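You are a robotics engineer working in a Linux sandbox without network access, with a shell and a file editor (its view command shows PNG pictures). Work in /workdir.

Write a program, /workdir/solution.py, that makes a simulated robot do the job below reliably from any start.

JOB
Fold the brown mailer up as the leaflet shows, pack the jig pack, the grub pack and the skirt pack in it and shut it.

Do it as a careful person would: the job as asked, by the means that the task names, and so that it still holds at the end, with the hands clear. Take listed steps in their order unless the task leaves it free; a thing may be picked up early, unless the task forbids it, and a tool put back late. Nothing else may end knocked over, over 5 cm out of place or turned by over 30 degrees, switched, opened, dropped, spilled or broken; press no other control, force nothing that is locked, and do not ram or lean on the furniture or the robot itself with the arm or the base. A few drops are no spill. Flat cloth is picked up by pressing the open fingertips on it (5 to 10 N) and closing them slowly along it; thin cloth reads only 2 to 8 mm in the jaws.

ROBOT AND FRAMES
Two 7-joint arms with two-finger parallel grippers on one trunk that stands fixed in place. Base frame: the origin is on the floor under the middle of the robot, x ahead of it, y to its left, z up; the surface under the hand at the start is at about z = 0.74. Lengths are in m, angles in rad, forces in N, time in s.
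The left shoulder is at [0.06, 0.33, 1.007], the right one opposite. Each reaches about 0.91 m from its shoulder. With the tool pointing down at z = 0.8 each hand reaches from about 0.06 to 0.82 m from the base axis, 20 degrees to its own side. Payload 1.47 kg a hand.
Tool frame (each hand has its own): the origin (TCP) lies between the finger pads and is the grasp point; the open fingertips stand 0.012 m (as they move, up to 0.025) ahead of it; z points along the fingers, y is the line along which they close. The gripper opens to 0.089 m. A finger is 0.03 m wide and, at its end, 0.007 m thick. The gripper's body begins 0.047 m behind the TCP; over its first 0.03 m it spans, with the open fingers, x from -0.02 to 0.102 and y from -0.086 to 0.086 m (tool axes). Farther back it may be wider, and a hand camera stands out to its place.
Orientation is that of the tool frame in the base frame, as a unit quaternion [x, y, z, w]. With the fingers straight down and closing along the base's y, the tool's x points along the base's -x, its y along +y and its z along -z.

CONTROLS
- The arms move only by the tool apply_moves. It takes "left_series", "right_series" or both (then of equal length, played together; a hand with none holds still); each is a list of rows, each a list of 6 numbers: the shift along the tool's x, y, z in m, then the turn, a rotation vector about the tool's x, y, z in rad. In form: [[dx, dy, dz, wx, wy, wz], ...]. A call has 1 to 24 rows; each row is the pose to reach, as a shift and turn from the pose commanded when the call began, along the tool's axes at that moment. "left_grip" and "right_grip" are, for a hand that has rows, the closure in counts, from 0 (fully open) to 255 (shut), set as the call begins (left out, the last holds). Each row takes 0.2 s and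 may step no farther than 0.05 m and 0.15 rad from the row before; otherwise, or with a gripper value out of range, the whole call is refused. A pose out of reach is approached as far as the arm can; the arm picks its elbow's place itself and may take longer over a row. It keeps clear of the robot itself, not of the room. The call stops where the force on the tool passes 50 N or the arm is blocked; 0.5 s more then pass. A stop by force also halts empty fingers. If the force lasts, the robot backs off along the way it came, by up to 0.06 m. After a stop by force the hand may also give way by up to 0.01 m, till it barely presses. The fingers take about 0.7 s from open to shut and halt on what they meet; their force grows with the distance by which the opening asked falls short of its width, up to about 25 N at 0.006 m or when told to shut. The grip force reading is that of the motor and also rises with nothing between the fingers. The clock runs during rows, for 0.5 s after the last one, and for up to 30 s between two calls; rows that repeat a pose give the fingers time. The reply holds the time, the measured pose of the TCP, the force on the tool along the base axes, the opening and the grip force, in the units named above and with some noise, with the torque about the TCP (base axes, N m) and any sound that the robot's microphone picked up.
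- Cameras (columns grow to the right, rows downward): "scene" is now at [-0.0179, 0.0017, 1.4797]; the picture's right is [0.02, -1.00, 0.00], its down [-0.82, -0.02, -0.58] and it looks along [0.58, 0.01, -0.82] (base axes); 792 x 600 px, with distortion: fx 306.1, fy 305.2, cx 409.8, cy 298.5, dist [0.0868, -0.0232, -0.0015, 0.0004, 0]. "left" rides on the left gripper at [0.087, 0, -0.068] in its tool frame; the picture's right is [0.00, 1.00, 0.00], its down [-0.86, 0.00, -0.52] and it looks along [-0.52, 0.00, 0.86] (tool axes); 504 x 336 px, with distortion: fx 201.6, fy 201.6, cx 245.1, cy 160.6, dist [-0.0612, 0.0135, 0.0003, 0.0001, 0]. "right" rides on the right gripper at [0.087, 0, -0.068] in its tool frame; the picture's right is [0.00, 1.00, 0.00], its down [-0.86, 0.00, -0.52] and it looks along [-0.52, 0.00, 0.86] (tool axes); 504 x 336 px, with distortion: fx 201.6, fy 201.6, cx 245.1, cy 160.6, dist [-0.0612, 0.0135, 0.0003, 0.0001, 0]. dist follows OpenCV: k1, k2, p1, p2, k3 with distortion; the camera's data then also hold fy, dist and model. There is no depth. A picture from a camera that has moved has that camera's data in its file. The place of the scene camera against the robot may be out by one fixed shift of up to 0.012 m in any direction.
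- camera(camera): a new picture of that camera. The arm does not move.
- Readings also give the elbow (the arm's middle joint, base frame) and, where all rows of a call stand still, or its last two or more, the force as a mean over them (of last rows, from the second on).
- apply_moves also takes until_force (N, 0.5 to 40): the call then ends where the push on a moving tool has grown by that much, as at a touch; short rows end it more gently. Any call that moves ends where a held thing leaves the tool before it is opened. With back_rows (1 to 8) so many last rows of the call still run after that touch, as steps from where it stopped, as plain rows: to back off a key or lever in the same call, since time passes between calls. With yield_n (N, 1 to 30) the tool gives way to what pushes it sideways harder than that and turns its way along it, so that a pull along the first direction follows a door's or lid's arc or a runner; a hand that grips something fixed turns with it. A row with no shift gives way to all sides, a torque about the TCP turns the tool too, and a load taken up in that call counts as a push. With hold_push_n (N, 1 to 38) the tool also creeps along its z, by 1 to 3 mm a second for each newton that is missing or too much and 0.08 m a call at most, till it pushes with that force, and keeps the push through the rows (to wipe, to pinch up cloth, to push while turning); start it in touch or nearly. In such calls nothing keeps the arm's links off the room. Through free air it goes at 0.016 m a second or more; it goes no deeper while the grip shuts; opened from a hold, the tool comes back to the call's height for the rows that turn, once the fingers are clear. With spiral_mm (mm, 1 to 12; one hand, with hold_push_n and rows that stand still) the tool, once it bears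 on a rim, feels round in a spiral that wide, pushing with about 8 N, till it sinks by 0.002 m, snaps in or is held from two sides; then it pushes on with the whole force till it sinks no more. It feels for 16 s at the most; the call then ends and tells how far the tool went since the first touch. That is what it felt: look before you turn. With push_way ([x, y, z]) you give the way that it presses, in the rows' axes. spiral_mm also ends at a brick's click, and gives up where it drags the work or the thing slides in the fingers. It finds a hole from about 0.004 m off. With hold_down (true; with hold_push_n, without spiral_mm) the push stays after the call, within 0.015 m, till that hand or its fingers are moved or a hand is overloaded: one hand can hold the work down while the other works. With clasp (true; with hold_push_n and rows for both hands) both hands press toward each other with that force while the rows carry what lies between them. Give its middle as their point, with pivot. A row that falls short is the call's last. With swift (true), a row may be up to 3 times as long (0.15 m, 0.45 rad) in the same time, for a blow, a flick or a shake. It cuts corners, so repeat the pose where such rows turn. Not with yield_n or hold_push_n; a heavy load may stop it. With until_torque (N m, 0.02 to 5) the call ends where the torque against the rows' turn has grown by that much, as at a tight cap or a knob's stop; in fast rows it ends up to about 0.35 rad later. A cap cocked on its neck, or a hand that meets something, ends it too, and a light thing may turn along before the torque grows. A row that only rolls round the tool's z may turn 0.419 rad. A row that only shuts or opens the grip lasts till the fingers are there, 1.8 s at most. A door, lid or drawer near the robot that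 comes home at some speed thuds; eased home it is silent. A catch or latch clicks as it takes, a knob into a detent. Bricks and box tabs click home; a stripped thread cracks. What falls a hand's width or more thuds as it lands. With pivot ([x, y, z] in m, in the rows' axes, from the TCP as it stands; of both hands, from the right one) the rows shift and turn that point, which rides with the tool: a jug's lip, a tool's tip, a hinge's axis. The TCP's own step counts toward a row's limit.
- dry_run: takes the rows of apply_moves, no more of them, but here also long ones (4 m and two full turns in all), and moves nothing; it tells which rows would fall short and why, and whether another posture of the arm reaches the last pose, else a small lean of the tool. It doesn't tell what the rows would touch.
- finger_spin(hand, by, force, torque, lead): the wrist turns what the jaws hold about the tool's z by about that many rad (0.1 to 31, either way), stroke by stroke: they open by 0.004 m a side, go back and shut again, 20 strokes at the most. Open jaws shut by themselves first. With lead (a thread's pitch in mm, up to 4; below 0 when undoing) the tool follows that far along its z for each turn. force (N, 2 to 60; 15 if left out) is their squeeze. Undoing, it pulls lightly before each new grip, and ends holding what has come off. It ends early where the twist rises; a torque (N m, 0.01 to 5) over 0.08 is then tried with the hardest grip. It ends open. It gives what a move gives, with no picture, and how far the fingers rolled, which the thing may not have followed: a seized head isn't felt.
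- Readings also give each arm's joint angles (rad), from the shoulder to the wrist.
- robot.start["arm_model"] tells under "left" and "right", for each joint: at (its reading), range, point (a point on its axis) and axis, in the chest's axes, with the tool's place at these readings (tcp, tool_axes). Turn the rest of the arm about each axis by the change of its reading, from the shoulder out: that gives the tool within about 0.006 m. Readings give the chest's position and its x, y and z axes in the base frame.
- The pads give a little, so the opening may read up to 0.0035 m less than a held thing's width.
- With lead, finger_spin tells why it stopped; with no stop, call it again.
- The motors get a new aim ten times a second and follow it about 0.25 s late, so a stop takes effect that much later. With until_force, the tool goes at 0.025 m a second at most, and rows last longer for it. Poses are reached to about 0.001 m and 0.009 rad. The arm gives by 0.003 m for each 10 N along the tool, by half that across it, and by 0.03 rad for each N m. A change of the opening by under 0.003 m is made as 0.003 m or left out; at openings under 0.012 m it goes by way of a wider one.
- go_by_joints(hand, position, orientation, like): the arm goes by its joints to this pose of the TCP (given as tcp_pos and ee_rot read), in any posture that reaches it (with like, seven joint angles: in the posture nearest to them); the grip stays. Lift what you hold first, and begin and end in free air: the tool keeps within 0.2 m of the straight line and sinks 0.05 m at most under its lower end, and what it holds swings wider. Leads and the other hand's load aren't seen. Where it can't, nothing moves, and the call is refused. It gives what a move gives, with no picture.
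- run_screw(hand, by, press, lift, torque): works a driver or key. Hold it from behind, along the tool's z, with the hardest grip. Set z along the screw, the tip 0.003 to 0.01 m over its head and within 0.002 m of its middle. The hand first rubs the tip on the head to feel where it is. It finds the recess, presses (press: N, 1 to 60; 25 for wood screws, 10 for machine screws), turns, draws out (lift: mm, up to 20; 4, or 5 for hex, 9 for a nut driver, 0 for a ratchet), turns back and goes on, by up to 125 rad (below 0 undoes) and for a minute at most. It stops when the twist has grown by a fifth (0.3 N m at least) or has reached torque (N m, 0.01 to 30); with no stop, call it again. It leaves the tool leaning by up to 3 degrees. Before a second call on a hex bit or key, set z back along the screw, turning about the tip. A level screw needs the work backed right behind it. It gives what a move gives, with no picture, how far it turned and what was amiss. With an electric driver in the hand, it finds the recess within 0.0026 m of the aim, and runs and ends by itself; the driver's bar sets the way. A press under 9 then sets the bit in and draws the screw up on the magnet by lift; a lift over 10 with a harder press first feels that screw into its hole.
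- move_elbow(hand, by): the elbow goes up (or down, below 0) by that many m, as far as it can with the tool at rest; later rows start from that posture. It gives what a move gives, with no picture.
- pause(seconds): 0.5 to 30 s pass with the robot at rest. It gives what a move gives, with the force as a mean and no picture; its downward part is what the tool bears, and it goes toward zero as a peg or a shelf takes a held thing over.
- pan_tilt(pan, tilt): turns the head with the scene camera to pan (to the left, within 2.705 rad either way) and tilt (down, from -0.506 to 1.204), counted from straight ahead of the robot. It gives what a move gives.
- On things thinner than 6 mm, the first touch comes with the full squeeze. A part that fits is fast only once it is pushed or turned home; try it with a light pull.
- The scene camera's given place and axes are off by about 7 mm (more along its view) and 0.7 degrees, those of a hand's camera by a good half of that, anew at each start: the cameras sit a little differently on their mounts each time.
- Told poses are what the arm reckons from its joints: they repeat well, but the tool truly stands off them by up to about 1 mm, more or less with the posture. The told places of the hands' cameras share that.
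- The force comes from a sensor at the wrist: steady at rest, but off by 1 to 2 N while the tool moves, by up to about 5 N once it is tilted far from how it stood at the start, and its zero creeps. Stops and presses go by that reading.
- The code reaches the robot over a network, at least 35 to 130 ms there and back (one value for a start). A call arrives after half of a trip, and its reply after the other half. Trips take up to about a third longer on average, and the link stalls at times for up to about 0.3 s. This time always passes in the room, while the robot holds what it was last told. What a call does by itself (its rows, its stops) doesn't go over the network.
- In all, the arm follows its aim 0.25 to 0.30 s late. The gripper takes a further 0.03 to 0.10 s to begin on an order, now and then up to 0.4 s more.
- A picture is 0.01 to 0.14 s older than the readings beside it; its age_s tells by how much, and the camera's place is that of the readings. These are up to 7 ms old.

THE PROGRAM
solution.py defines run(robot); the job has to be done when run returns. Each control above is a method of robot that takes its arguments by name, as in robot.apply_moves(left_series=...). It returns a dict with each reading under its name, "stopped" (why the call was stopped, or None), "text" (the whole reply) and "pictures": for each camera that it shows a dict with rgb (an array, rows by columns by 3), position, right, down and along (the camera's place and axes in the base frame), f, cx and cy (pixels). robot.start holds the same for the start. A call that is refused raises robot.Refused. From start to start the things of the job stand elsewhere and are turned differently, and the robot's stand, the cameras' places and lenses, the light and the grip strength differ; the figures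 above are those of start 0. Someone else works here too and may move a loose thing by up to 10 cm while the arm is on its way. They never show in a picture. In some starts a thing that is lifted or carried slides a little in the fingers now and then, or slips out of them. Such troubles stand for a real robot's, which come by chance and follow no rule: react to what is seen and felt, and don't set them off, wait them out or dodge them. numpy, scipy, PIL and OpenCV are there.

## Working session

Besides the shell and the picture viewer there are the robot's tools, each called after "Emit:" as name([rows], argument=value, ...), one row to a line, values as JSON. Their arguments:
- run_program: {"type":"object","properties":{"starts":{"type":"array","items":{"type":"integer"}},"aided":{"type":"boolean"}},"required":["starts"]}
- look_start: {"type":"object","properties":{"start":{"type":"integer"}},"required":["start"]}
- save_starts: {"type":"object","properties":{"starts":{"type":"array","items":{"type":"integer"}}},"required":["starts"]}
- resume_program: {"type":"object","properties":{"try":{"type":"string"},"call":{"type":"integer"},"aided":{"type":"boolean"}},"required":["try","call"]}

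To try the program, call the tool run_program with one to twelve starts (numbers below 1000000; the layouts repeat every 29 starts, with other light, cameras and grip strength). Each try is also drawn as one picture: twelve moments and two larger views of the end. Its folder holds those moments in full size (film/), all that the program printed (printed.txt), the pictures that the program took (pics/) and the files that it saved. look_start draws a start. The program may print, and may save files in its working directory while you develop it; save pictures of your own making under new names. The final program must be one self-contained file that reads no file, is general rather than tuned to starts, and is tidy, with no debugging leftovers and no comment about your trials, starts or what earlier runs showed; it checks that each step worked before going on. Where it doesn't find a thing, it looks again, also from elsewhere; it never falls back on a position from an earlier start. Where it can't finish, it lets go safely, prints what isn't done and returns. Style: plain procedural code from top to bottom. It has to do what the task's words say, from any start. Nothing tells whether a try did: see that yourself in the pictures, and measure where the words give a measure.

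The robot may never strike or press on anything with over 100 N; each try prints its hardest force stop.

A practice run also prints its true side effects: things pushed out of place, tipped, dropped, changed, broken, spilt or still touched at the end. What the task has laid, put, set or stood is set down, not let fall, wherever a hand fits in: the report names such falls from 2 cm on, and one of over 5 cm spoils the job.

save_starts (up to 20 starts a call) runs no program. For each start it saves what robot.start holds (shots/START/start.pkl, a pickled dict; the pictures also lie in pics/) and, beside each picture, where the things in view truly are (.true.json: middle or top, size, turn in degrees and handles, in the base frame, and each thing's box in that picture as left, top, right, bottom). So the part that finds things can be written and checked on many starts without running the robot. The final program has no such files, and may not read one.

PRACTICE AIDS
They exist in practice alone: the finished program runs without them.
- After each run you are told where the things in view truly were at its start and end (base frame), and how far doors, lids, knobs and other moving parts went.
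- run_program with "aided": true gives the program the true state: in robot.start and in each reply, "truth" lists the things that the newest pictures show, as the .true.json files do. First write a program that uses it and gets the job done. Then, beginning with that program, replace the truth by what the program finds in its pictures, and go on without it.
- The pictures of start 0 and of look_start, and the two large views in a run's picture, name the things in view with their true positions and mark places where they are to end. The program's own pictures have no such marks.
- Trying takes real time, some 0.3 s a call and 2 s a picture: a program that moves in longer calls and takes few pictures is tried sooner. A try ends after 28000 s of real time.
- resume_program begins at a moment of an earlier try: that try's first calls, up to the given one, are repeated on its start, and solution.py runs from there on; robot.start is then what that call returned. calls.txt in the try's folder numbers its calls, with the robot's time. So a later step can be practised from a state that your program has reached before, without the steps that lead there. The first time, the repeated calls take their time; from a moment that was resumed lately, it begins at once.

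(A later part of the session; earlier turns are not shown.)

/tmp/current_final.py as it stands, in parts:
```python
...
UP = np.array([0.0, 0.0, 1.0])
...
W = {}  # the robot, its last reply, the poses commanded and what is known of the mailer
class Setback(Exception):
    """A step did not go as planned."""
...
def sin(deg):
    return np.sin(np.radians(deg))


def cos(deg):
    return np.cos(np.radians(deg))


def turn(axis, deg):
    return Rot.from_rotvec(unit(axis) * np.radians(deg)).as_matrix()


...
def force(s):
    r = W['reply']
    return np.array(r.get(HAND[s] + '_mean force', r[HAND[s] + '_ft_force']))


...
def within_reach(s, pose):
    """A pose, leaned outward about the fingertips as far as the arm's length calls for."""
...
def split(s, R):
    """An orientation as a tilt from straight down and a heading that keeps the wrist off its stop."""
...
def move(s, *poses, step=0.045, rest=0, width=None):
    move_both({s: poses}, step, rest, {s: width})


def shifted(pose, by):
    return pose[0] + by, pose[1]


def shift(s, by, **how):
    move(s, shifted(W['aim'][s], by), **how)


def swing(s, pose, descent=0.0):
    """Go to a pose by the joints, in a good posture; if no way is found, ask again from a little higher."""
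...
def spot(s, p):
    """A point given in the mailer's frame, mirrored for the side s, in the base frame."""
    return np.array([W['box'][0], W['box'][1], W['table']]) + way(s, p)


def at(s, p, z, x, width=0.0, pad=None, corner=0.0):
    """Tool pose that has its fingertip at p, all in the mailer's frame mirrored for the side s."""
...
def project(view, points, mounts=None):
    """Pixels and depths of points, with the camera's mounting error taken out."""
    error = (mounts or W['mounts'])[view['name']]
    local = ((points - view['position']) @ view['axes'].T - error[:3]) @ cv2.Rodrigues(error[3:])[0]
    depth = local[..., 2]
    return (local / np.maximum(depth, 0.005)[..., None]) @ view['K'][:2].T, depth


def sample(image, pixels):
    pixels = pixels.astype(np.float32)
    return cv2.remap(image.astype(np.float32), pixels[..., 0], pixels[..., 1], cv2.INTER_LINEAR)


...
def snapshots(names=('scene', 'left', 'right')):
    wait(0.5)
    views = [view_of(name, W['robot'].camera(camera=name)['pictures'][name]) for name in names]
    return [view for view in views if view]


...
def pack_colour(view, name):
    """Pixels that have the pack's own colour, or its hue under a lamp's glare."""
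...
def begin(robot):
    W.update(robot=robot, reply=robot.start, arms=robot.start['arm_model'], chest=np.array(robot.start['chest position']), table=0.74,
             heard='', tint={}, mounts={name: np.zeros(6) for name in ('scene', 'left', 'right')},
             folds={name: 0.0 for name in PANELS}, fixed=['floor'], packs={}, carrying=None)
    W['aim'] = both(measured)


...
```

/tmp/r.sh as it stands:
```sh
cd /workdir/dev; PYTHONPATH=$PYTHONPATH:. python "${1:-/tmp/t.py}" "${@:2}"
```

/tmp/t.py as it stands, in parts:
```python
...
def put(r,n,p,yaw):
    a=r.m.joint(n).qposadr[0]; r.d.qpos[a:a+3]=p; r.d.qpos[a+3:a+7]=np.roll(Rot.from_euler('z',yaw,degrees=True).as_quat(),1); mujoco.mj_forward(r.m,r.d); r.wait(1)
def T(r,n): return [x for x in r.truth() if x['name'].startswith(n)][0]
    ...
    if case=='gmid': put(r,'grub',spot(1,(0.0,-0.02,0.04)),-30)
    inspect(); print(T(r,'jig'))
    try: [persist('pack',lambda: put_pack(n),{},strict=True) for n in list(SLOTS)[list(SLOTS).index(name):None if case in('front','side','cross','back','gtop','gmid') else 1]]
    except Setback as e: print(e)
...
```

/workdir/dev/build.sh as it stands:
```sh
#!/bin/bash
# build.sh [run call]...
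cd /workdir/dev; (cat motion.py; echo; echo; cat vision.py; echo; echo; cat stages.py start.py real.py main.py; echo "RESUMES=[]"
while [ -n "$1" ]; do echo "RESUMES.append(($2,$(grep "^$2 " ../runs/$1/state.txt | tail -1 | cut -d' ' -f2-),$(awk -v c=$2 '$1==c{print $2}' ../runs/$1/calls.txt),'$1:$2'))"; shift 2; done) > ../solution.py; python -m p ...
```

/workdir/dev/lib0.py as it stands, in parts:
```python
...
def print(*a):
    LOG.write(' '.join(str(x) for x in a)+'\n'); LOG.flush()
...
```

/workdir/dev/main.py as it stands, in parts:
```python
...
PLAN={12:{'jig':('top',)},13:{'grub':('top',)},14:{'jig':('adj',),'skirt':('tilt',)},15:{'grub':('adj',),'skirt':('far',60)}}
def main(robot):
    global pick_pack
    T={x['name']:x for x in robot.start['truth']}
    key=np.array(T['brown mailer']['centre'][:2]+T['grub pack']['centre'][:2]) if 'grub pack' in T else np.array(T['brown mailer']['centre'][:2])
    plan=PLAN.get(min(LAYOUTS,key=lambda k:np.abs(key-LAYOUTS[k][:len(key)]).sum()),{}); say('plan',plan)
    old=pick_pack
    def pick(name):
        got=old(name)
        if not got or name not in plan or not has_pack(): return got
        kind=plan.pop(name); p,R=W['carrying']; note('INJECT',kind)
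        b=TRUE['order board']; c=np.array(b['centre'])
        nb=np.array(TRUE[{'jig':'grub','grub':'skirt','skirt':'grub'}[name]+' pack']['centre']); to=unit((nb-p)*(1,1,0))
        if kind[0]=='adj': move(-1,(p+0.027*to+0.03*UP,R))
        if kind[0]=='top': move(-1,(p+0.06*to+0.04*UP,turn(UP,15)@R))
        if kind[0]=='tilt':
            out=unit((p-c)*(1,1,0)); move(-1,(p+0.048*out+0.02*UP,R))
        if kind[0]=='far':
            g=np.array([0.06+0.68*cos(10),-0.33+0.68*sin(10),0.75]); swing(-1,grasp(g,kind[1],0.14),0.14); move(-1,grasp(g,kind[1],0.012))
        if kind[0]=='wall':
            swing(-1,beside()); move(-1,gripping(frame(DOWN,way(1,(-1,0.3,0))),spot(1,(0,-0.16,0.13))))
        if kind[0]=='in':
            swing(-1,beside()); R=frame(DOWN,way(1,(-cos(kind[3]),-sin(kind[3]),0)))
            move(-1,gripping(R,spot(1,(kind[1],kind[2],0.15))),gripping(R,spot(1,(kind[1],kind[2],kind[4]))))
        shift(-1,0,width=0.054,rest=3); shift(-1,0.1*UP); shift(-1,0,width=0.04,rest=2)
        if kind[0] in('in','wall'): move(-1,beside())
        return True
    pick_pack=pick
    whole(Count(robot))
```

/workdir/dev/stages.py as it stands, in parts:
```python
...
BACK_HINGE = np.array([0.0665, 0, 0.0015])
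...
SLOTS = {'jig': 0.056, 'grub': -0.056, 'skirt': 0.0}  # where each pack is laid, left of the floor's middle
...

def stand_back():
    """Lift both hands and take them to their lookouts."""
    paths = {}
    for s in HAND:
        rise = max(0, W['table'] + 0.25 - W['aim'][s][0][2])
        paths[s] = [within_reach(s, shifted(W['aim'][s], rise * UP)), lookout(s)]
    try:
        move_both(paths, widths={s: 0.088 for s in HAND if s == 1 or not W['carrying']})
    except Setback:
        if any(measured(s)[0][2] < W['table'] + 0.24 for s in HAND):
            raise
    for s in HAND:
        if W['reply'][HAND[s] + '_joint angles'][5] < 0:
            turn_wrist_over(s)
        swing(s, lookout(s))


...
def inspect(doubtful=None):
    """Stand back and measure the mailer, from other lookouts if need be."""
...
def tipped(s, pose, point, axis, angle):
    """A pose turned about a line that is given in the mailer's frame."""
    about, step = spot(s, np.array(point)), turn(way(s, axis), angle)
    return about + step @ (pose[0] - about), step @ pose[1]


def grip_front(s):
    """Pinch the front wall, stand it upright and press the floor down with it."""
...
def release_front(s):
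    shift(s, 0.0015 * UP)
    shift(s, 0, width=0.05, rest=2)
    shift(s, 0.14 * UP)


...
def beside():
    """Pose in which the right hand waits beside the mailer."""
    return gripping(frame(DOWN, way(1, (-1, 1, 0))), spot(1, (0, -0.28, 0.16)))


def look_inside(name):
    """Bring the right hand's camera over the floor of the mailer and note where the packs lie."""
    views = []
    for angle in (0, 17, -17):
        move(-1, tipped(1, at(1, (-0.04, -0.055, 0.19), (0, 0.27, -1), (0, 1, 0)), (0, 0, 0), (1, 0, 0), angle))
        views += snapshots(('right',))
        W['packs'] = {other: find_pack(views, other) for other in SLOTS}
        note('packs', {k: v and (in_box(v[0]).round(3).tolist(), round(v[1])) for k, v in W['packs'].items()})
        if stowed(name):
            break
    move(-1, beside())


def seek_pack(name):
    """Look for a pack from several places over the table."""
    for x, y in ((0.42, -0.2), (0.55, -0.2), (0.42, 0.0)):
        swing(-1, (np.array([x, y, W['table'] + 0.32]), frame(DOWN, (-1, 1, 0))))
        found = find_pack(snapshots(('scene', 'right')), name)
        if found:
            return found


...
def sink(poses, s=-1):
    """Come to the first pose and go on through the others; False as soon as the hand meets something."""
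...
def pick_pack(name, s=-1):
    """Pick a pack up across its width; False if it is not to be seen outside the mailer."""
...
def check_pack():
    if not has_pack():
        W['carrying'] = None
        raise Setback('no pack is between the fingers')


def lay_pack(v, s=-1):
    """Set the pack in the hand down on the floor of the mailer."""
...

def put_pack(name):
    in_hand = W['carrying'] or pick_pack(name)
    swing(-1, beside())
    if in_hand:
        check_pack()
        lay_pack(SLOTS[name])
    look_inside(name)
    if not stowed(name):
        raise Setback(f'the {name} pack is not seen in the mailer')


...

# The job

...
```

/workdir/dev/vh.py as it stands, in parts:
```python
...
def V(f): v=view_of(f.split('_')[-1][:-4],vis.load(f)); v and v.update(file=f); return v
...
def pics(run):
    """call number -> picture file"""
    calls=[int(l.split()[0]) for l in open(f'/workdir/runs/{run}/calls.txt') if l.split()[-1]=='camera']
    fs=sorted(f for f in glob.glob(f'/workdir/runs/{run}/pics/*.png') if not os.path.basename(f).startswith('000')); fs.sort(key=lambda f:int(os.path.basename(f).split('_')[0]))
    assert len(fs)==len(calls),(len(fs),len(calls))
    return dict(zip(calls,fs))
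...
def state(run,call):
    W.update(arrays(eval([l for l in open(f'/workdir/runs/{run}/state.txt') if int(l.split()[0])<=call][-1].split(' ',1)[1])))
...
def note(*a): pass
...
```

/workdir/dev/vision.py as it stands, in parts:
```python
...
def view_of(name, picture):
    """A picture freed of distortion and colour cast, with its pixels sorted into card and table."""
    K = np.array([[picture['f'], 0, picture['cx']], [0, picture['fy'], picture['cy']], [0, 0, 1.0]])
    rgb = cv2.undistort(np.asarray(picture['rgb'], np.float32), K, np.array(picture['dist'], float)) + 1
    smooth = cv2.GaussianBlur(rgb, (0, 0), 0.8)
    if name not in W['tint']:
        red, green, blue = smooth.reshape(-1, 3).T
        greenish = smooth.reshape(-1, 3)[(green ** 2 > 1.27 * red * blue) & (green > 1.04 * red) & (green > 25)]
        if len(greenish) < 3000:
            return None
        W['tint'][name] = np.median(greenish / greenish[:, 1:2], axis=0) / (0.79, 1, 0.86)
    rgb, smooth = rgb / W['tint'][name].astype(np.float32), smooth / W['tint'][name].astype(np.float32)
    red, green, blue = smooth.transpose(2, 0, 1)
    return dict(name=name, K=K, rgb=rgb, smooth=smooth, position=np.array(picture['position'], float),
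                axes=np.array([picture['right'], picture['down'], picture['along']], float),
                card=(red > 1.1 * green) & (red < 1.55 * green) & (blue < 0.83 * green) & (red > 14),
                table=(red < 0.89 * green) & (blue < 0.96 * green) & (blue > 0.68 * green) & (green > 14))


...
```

```bash
cd /workdir/dev; mkdir -p v065; cp motion.py vision.py stages.py start.py v065/; cp /tmp/current_final.py solution_065.py; python - <<'E'
v=open('vision.py').read()
v+='''

def pack_cover(view, name, pose, xs, ys):
    """Where on a grid in the x-y plane of a pose the view shows the pack's colour."""
    grid = pose[0] + np.stack(np.broadcast_arrays(xs[:, None], ys, 0), axis=-1) @ pose[1].T
    return sample(pack_colour(view, name), project(view, grid)[0])
'''
open('vision.py','w').write(v)
s=open('stages.py').read()
old=s[s.index('def look_inside'):s.index('def seek_pack')]
new='''def look_inside(name):
    """Make sure that the pack is in the mailer; returns how much the packs cover of the floor along the front wall."""
    floor = spot(1, 0.02 * UP), turn(UP, W['box'][2])
    us, vs = np.arange(-0.063, 0.061, 0.003), np.arange(-0.093, 0.094, 0.003)
    for angle in (0, 17, -17):
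        move(-1, tipped(1, at(1, (-0.04, -0.055, 0.19), (0, 0.27, -1), (0, 1, 0)), (0, 0, 0), (1, 0, 0), angle))
        for view in snapshots(('right',)):
            cover = {other: pack_cover(view, other, floor, us, vs) for other in SLOTS}
            note('packs', {k: (round(c.mean(), 3), round(c[:4].mean(), 3)) for k, c in cover.items()})
            if cover[name].mean() > 0.03:
                move(-1, beside())
                return sum(cover.values())[:4].mean(0)
    raise Setback(f'the {name} pack is not seen in the mailer')


'''
s=s.replace(old,new)
old=s[s.index('def put_pack'):s.index('# The job')]
new='''def lay_back(s=-1):
    """Set the pack in the hand down where it was taken."""
    pose, rise = W['carrying'], max(0, W['table'] + 0.16 - W['aim'][s][0][2])
    move(s, within_reach(s, shifted(W['aim'][s], rise * UP)))
    swing(s, within_reach(s, shifted(pose, 0.14 * UP)), 0.14)
    sink([shifted(pose, height * UP) for height in (0.035, 0.02, 0.005, 0)])
    shift(s, 0, width=0.066, rest=2)
    W['carrying'] = None


def check_centred(name):
    """Lay the pack in the hand back if its near end shows that it is held far from its middle."""
    p, R = W['aim'][-1]
    xs, ys = np.arange(-0.02, 0.1, 0.001), np.linspace(-0.016, 0.016, 9)
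    for view in snapshots(('right',)):
        covered = xs[pack_cover(view, name, (p + 0.035 * R[:, 2], R), xs, ys).mean(1) > 0.6]
        note('near end', covered.max(initial=-1))
        if len(covered) and abs(covered.max() - 0.037) > 0.009:
            lay_back()
            raise Setback(f'the {name} pack was held off its middle')


def tip_back(s):
    """Raise the mailer by its front wall till the packs slide to the back wall, and set it down again."""
    grip_front(s)
    path = [tipped(s, W['aim'][s], BACK_HINGE, (0, s, 0), angle) for angle in range(0, 56, 5)]
    move(s, *path, step=0.007, rest=3)
    note('tipped', force(s))
    move(s, *path[::-1], step=0.007, rest=2)
    note('level', force(s))
    release_front(s)


def put_pack(name):
    in_hand = W['carrying'] or pick_pack(name)
    swing(-1, beside())
    if in_hand:
        check_pack()
        check_centred(name)
        lay_pack(SLOTS[name])
    right, left = np.array_split(look_inside(name), 2)
    if right.sum() + left.sum() > 1.5:
        tip_back(1 if right.sum() > left.sum() else -1)
        raise Setback('a pack lay in the way of the tuck flap')


'''
s=s.replace(old,new)
open('stages.py','w').write(s)
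t=open('start.py').read()
old=t[t.index("        rise = max(0"):t.index("    stand_back()")]
t=t.replace(old,"        lay_back()\n").replace(" packs={}, carrying"," carrying")
open('start.py','w').write(t)
E
python final.py; cat > /tmp/a.py <<'E'
from vh import *
import re
from multiprocessing import Pool
data=[]
for d in sorted(glob.glob('/workdir/runs/05[89]*')+glob.glob('/workdir/runs/06[45]*')):
    run=d.split('/')[-1]
    try: P=pics(run); L=open(d+'/log.txt').read().splitlines()
    except Exception as e: continue
    k=0; inj=False; last=0
    for l in L:
        if ' DONE pack the' in l and 'NOT' not in l: k+=1
        if "INJECT ('in'" in l: inj=True
        if ' packs {' in l and k<3:
            c=int(l.split('#')[1].split()[0])
            if c in P and c>last+5: data.append((run,c,P[c],k,inj))
            last=c
def one(d):
    run,c,f,k,inj=d; state(run,c); view=V(f)
    floor = spot(1, 0.02 * UP), turn(UP, W['box'][2])
    us, vs = np.arange(-0.063, 0.061, 0.003), np.arange(-0.093, 0.094, 0.003)
    C=[pack_cover(view,n,floor,us,vs) for n in('jig','grub','skirt')]
    return [c.mean() for c in C]+[sum(C)[:4].mean(0).sum(),sum(C)[4].sum(),sum(C)[5].sum()]
with Pool(2) as p: R=np.array(p.map(one,data))
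I=np.array([d[4] for d in data]); print((~I).sum(),R[~I,3:].max(0),np.percentile(R[~I,3:],95,axis=0))
for d,r in zip(data,R):
    if d[4] or r[3]>0.2 or r[d[3]+1:3].max(initial=0)>0.005: print(d[0],d[1],d[3],d[4],r.round(3))
E
/tmp/r.sh /tmp/a.py
```

```text
unused globals {'run'}
1477 lines; longest 140 over 140: []
107 [ 0.1606 15.5781 15.9375] [0. 0. 0.]
064_start37 503 2 True [0.155 0.117 0.175 0.    0.    0.   ]
064_start54 355 0 True [0.095 0.    0.    4.435 7.859 8.632]
064_start54 402 0 True [0.097 0.    0.    4.193 8.045 8.561]
064_start54 449 0 True [0.08  0.    0.001 3.212 8.187 8.348]
064_start54 496 0 True [0.076 0.    0.    2.739 7.992 7.843]
064_start54 640 1 True [ 0.049  0.118  0.     2.365 19.18  19.251]
064_start54 680 2 True [ 0.03   0.113  0.186  2.049 15.066 21.112]
064_start59 504 1 True [ 0.053  0.102  0.     4.831 11.438 10.75 ]
064_start59 559 1 True [ 0.101  0.172  0.     4.285 13.182 10.355]
064_start59 610 1 True [ 0.099  0.173  0.     5.269 11.25   9.562]
064_start59 660 1 True [ 0.102  0.172  0.     5.797 10.97   9.312]
064_start59 694 2 True [ 0.099  0.118  0.18   3.514 13.031  9.807]
064_start59 736 2 True [ 0.106  0.169  0.166  5.445 11.622 10.391]
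064_start59 787 2 True [ 0.1    0.167  0.155  5.51  11.266  9.821]
064_start59 838 2 True [ 0.105  0.17   0.149  6.023 10.602 10.148]
064_start60 394 0 True [ 0.125  0.     0.     0.     0.298 13.969]
064_start60 429 1 True [0.004 0.133 0.    0.    0.    0.   ]
064_start61 379 0 True [ 0.112  0.     0.    20.023 15.637 13.994]
064_start61 419 0 True [ 0.077  0.     0.    14.12  10.875 10.406]
064_start61 464 0 True [ 0.092  0.     0.    14.201 10.781 10.781]
064_start61 507 0 True [ 0.096  0.     0.    13.927 10.469 10.727]
064_start61 545 1 True [ 0.071  0.097  0.    14.189 10.906 10.688]
064_start61 592 1 True [ 0.092  0.101  0.    13.74  10.844 11.242]
064_start61 639 1 True [ 0.08   0.098  0.    13.831 10.918 10.844]
064_start61 686 1 True [ 0.075  0.102  0.    14.057 10.062 10.062]
064_start63 339 0 True [ 0.194  0.     0.     0.218 10.449 15.055]
064_start63 388 0 True [ 0.19   0.     0.     0.175  9.578 14.848]
064_start63 441 0 True [ 0.188  0.     0.     0.     9.104 14.469]
064_start63 493 0 True [ 0.186  0.     0.     0.     8.076 15.174]
064_start64 449 1 True [ 0.155  0.153  0.    20.014 19.688 19.656]
064_start64 493 1 True [0.154 0.122 0.    6.908 9.312 9.064]
064_start64 542 1 True [0.156 0.12  0.    6.156 8.529 7.312]
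064_start64 589 1 True [0.153 0.117 0.    4.87  7.344 7.562]
064_start64 682 2 True [0.154 0.107 0.169 5.228 7.5   7.672]
064_start65 341 0 True [ 0.093  0.     0.001  6.509 12.043 12.443]
064_start65 388 0 True [ 0.084  0.     0.001  6.459 10.945 11.875]
064_start65 435 0 True [ 0.083  0.     0.015  4.583 11.909 12.311]
064_start65 482 0 True [ 0.074  0.     0.     4.375 11.277 12.004]
064_start65 503 0 True [ 0.074  0.     0.     4.12  11.939 11.969]
064_start65 524 0 True [ 0.076  0.     0.016  4.365 11.427 11.938]
064_start65 572 0 True [ 0.07   0.     0.012  3.58  10.874 13.   ]
064_start65 620 0 True [ 0.066  0.     0.     3.853 10.896 12.711]
064_start68 483 2 True [0.069 0.116 0.197 2.041 7.478 9.711]
064_start68 519 2 True [0.086 0.122 0.199 0.051 3.922 5.52 ]
064_start68 558 2 True [0.094 0.126 0.199 0.    2.471 4.903]
064_start68 597 2 True [0.098 0.127 0.199 0.016 2.633 4.959]
065_start81 361 0 False [0.059 0.    0.022 0.    0.    0.   ]
```

```bash
cd /workdir/dev; sed -i 's/if cover\[name\].mean() > 0.03:/if cover[name].mean() > 0.04:/' stages.py; python - <<'E'
t=open('/tmp/t.py').read()
t=t.replace("    inspect(); print","""    if case=='frontl': put(r,'jig',spot(1,(-0.016,0.03,0.012)),0)
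    if case=='frontr': put(r,'jig',spot(1,(-0.016,-0.03,0.012)),0)
    if case[:3]=='off':
        old=look_closely; once=[1]
        def look_closely_(n,f):
            f=old(n,f)
            if once: once.pop(); j=T(r,'jig'); put(r,'jig',np.array(j['centre'])+float(case[3:])*al,j['yaw'])
            return f
        pick_pack.__globals__['look_closely']=look_closely_
    inspect(); print""").replace("case in('front',","case in('frontl','frontr','front',")
open('/tmp/t.py','w').write(t)
E
(timeout 500 /tmp/r.sh /tmp/t.py frontl off0.025 > /tmp/o_1.txt 2>&1 &) ; timeout 500 /tmp/r.sh /tmp/t.py frontr off-0.025 > /tmp/o_2.txt 2>&1; sleep 20; cat /tmp/o_1.txt /tmp/o_2.txt | grep -v "fit \|unmoved\| seen \[\|sink\|pack over\|pack down\|Trying\|NOT DONE\|pack seen"  | sed 's/np.float32//g' | cut -c1-200
```

```text
===== frontl
{'name': 'jig pack', 'centre': [0.4371, 0.1798, 0.751], 'yaw': -0.2, 'tilt': 0.0}
493.2 gripped [ 0.04  0.02 -0.1 ] 0.0027  || front wall|R link ~5mm, front wall|R tip 13N
502.0 tipped [ 0.3 -0.  -0.2]  || front wall|R tip 6N, front wall|R link ~5mm
508.2 level [ 0.  -0.   3.1]  || front wall|R tip 6N, front wall|R link ~5mm
511.6 TROUBLE a pack lay in the way of the tuck flap  || front wall|R tip 5N, front wall|R link ~5mm
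544.3 DONE pack  || 
555.4 pack gripped 0.0456 [-0.02 -0.01  0.01]  || grub|R tip 6N
560.3 near end 0.03700000000000005  || grub|R tip 5N
575.9 packs {'jig': ((0.174), (0.0)), 'grub': ((0.197), (0.0)), 'skirt': ((0.0), (0.0))}  || grub|R tip 2N
590.4 DONE pack  || 
601.5 pack gripped 0.0456 [0.02 0.01 0.09]  || R tip|skirt 6N
606.4 near end 0.03800000000000005  || R tip|skirt 5N
620.8 packs {'jig': ((0.113), (0.0)), 'grub': ((0.194), (0.0)), 'skirt': ((0.202), (0.0))}  || R tip|skirt 3N
635.3 DONE pack  || 
[('bro', [0.003, -0.0, 0.002], -90.6, 0.0), ('jig', [0.02, 0.03, 0.011], -0.8, 0.0), ('gru', [0.007, -0.058, 0.011], -0.5, 0.0), ('ski', [0.005, -0.002, 0.023], -0.8, 34.6), ('ord', [0.002, -0.413, 0.
===== off0.025
{'name': 'jig pack', 'centre': [0.3925, -0.3225, 0.76], 'yaw': -42.0, 'tilt': 0.0}
491.3 pack gripped 0.0456 [-0.04 -0.01 -0.  ]  || jig|R tip 6N
496.2 near end 0.013000000000000029  || jig|R tip 4N
506.6 TROUBLE the jig pack was held off its middle  || jig|R tip 2N
533.2 pack gripped 0.0456 [0.02 0.04 0.03]  || jig|R tip 6N
538.1 near end 0.03800000000000005  || jig|R tip 5N IK:right elbow-0.33 IK:swing elbow-0.334
553.7 packs {'jig': ((0.196), (0.0)), 'grub': ((0.0), (0.0)), 'skirt': ((0.0), (0.0))}  || jig|R tip 2N
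568.2 DONE pack  || 
[('bro', [0.002, -0.0, 0.002], -90.5, 0.0), ('jig', [0.006, 0.058, 0.011], -0.7, 0.0), ('gru', [-0.002, -0.414, 0.02], -42.0, 0.0), ('ski', [0.051, -0.354, 0.02], -42.0, 0.0), ('ord', [-0.002, -0.414,
===== frontr
{'name': 'jig pack', 'centre': [0.4366, 0.1198, 0.751], 'yaw': -0.2, 'tilt': 0.0}
495.8 gripped [ 0.06 -0.   -0.09] 0.0027  || front wall|L link ~5mm, front wall|L tip 12N
504.6 tipped [ 0.3  0.  -0.2]  || front wall|L tip 6N, front wall|L link ~5mm
510.8 level [-0.   0.   3.1]  || front wall|L tip 6N, front wall|L link ~5mm
514.2 TROUBLE a pack lay in the way of the tuck flap  || front wall|L tip 5N, front wall|L link ~5mm
551.3 DONE pack  || 
562.4 pack gripped 0.0456 [-0.02 -0.01  0.01]  || grub|R tip 6N
567.3 near end 0.03700000000000005  || grub|R tip 5N
581.7 packs {'jig': ((0.124), (0.0)), 'grub': ((0.193), (0.0)), 'skirt': ((0.0), (0.0))}  || grub|R tip 3N, jig|R tip 1N
596.2 DONE pack  || 
607.3 pack gripped 0.0456 [0.02 0.01 0.09]  || R tip|skirt 6N
612.2 near end 0.03800000000000005  || R tip|skirt 5N
626.6 packs {'jig': ((0.07), (0.0)), 'grub': ((0.192), (0.0)), 'skirt': ((0.202), (0.0))}  || R tip|skirt 3N
641.1 DONE pack  || 
[('bro', [0.002, -0.0, 0.002], -90.6, 0.0), ('jig', [0.02, -0.03, 0.011], -0.8, 0.0), ('gru', [0.006, -0.062, 0.023], -0.8, 34.5), ('ski', [0.005, 0.004, 0.022], -0.8, 30.8), ('ord', [0.002, -0.414, 0
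===== off-0.025
{'name': 'jig pack', 'centre': [0.3925, -0.3225, 0.76], 'yaw': -42.0, 'tilt': 0.0}
491.3 pack gripped 0.0456 [0.02 0.05 0.03]  || jig|R tip 6N
496.2 near end 0.06400000000000007  || jig|R tip 5N
506.6 TROUBLE the jig pack was held off its middle  || jig|R tip 2N
533.2 pack gripped 0.0456 [0.02 0.03 0.04]  || jig|R tip 6N
538.1 near end 0.03800000000000005  || jig|R tip 5N
553.7 packs {'jig': ((0.185), (0.0)), 'grub': ((0.0), (0.0)), 'skirt': ((0.0), (0.0))}  || jig|R tip 2N
568.2 DONE pack  || 
[('bro', [0.002, -0.0, 0.002], -90.5, 0.0), ('jig', [0.006, 0.058, 0.011], -1.1, 0.0), ('gru', [-0.002, -0.414, 0.02], -42.0, 0.0), ('ski', [0.051, -0.354, 0.02], -42.0, 0.0), ('ord', [-0.002, -0.414,
```

```bash
cd /workdir/dev; python final.py; cp ../solution.py /tmp/current_final.py; python - <<'E'
m=open('main.py').read()
a=m.index('PLAN='); b=m.index('def main')
m=m[:a]+"""PLAN={24:{'jig':('in',-0.022,0.026,0,0.153)},25:{'grub':('in',-0.022,-0.026,0,0.153)},26:{'skirt':('in',-0.022,0,0,0.153)},27:{'jig':('off',0.025),'grub':('off',-0.02)},
      28:{'jig':('in',-0.02,-0.05,-15,0.15)},0:{'grub':('in',-0.018,-0.08,-20,0.155)},14:{'skirt':('tilt',)},2:{'jig':('in',-0.01,0.03,0,0.13),'skirt':('in',-0.01,0.0,0,0.13)}}
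"""+m[b:]
m=m.replace("global pick_pack","global pick_pack,look_closely")
m=m.replace("    old=pick_pack\n","""    old=pick_pack; oldlook=look_closely
    def look_(name,found):
        f=oldlook(name,found)
        if f and plan.get(name,'x')[0]=='off':
            d=plan.pop(name)[1]; note('INJECT off',d); f=(f[0]+d*np.array([cos(f[1]),sin(f[1]),0]),f[1]); found[0][:]=f[0]
        return f
    look_closely=look_
""")
open('main.py','w').write(m)
E
./build.sh
```

```text
unused globals {'run'}
1477 lines; longest 140 over 140: []
```

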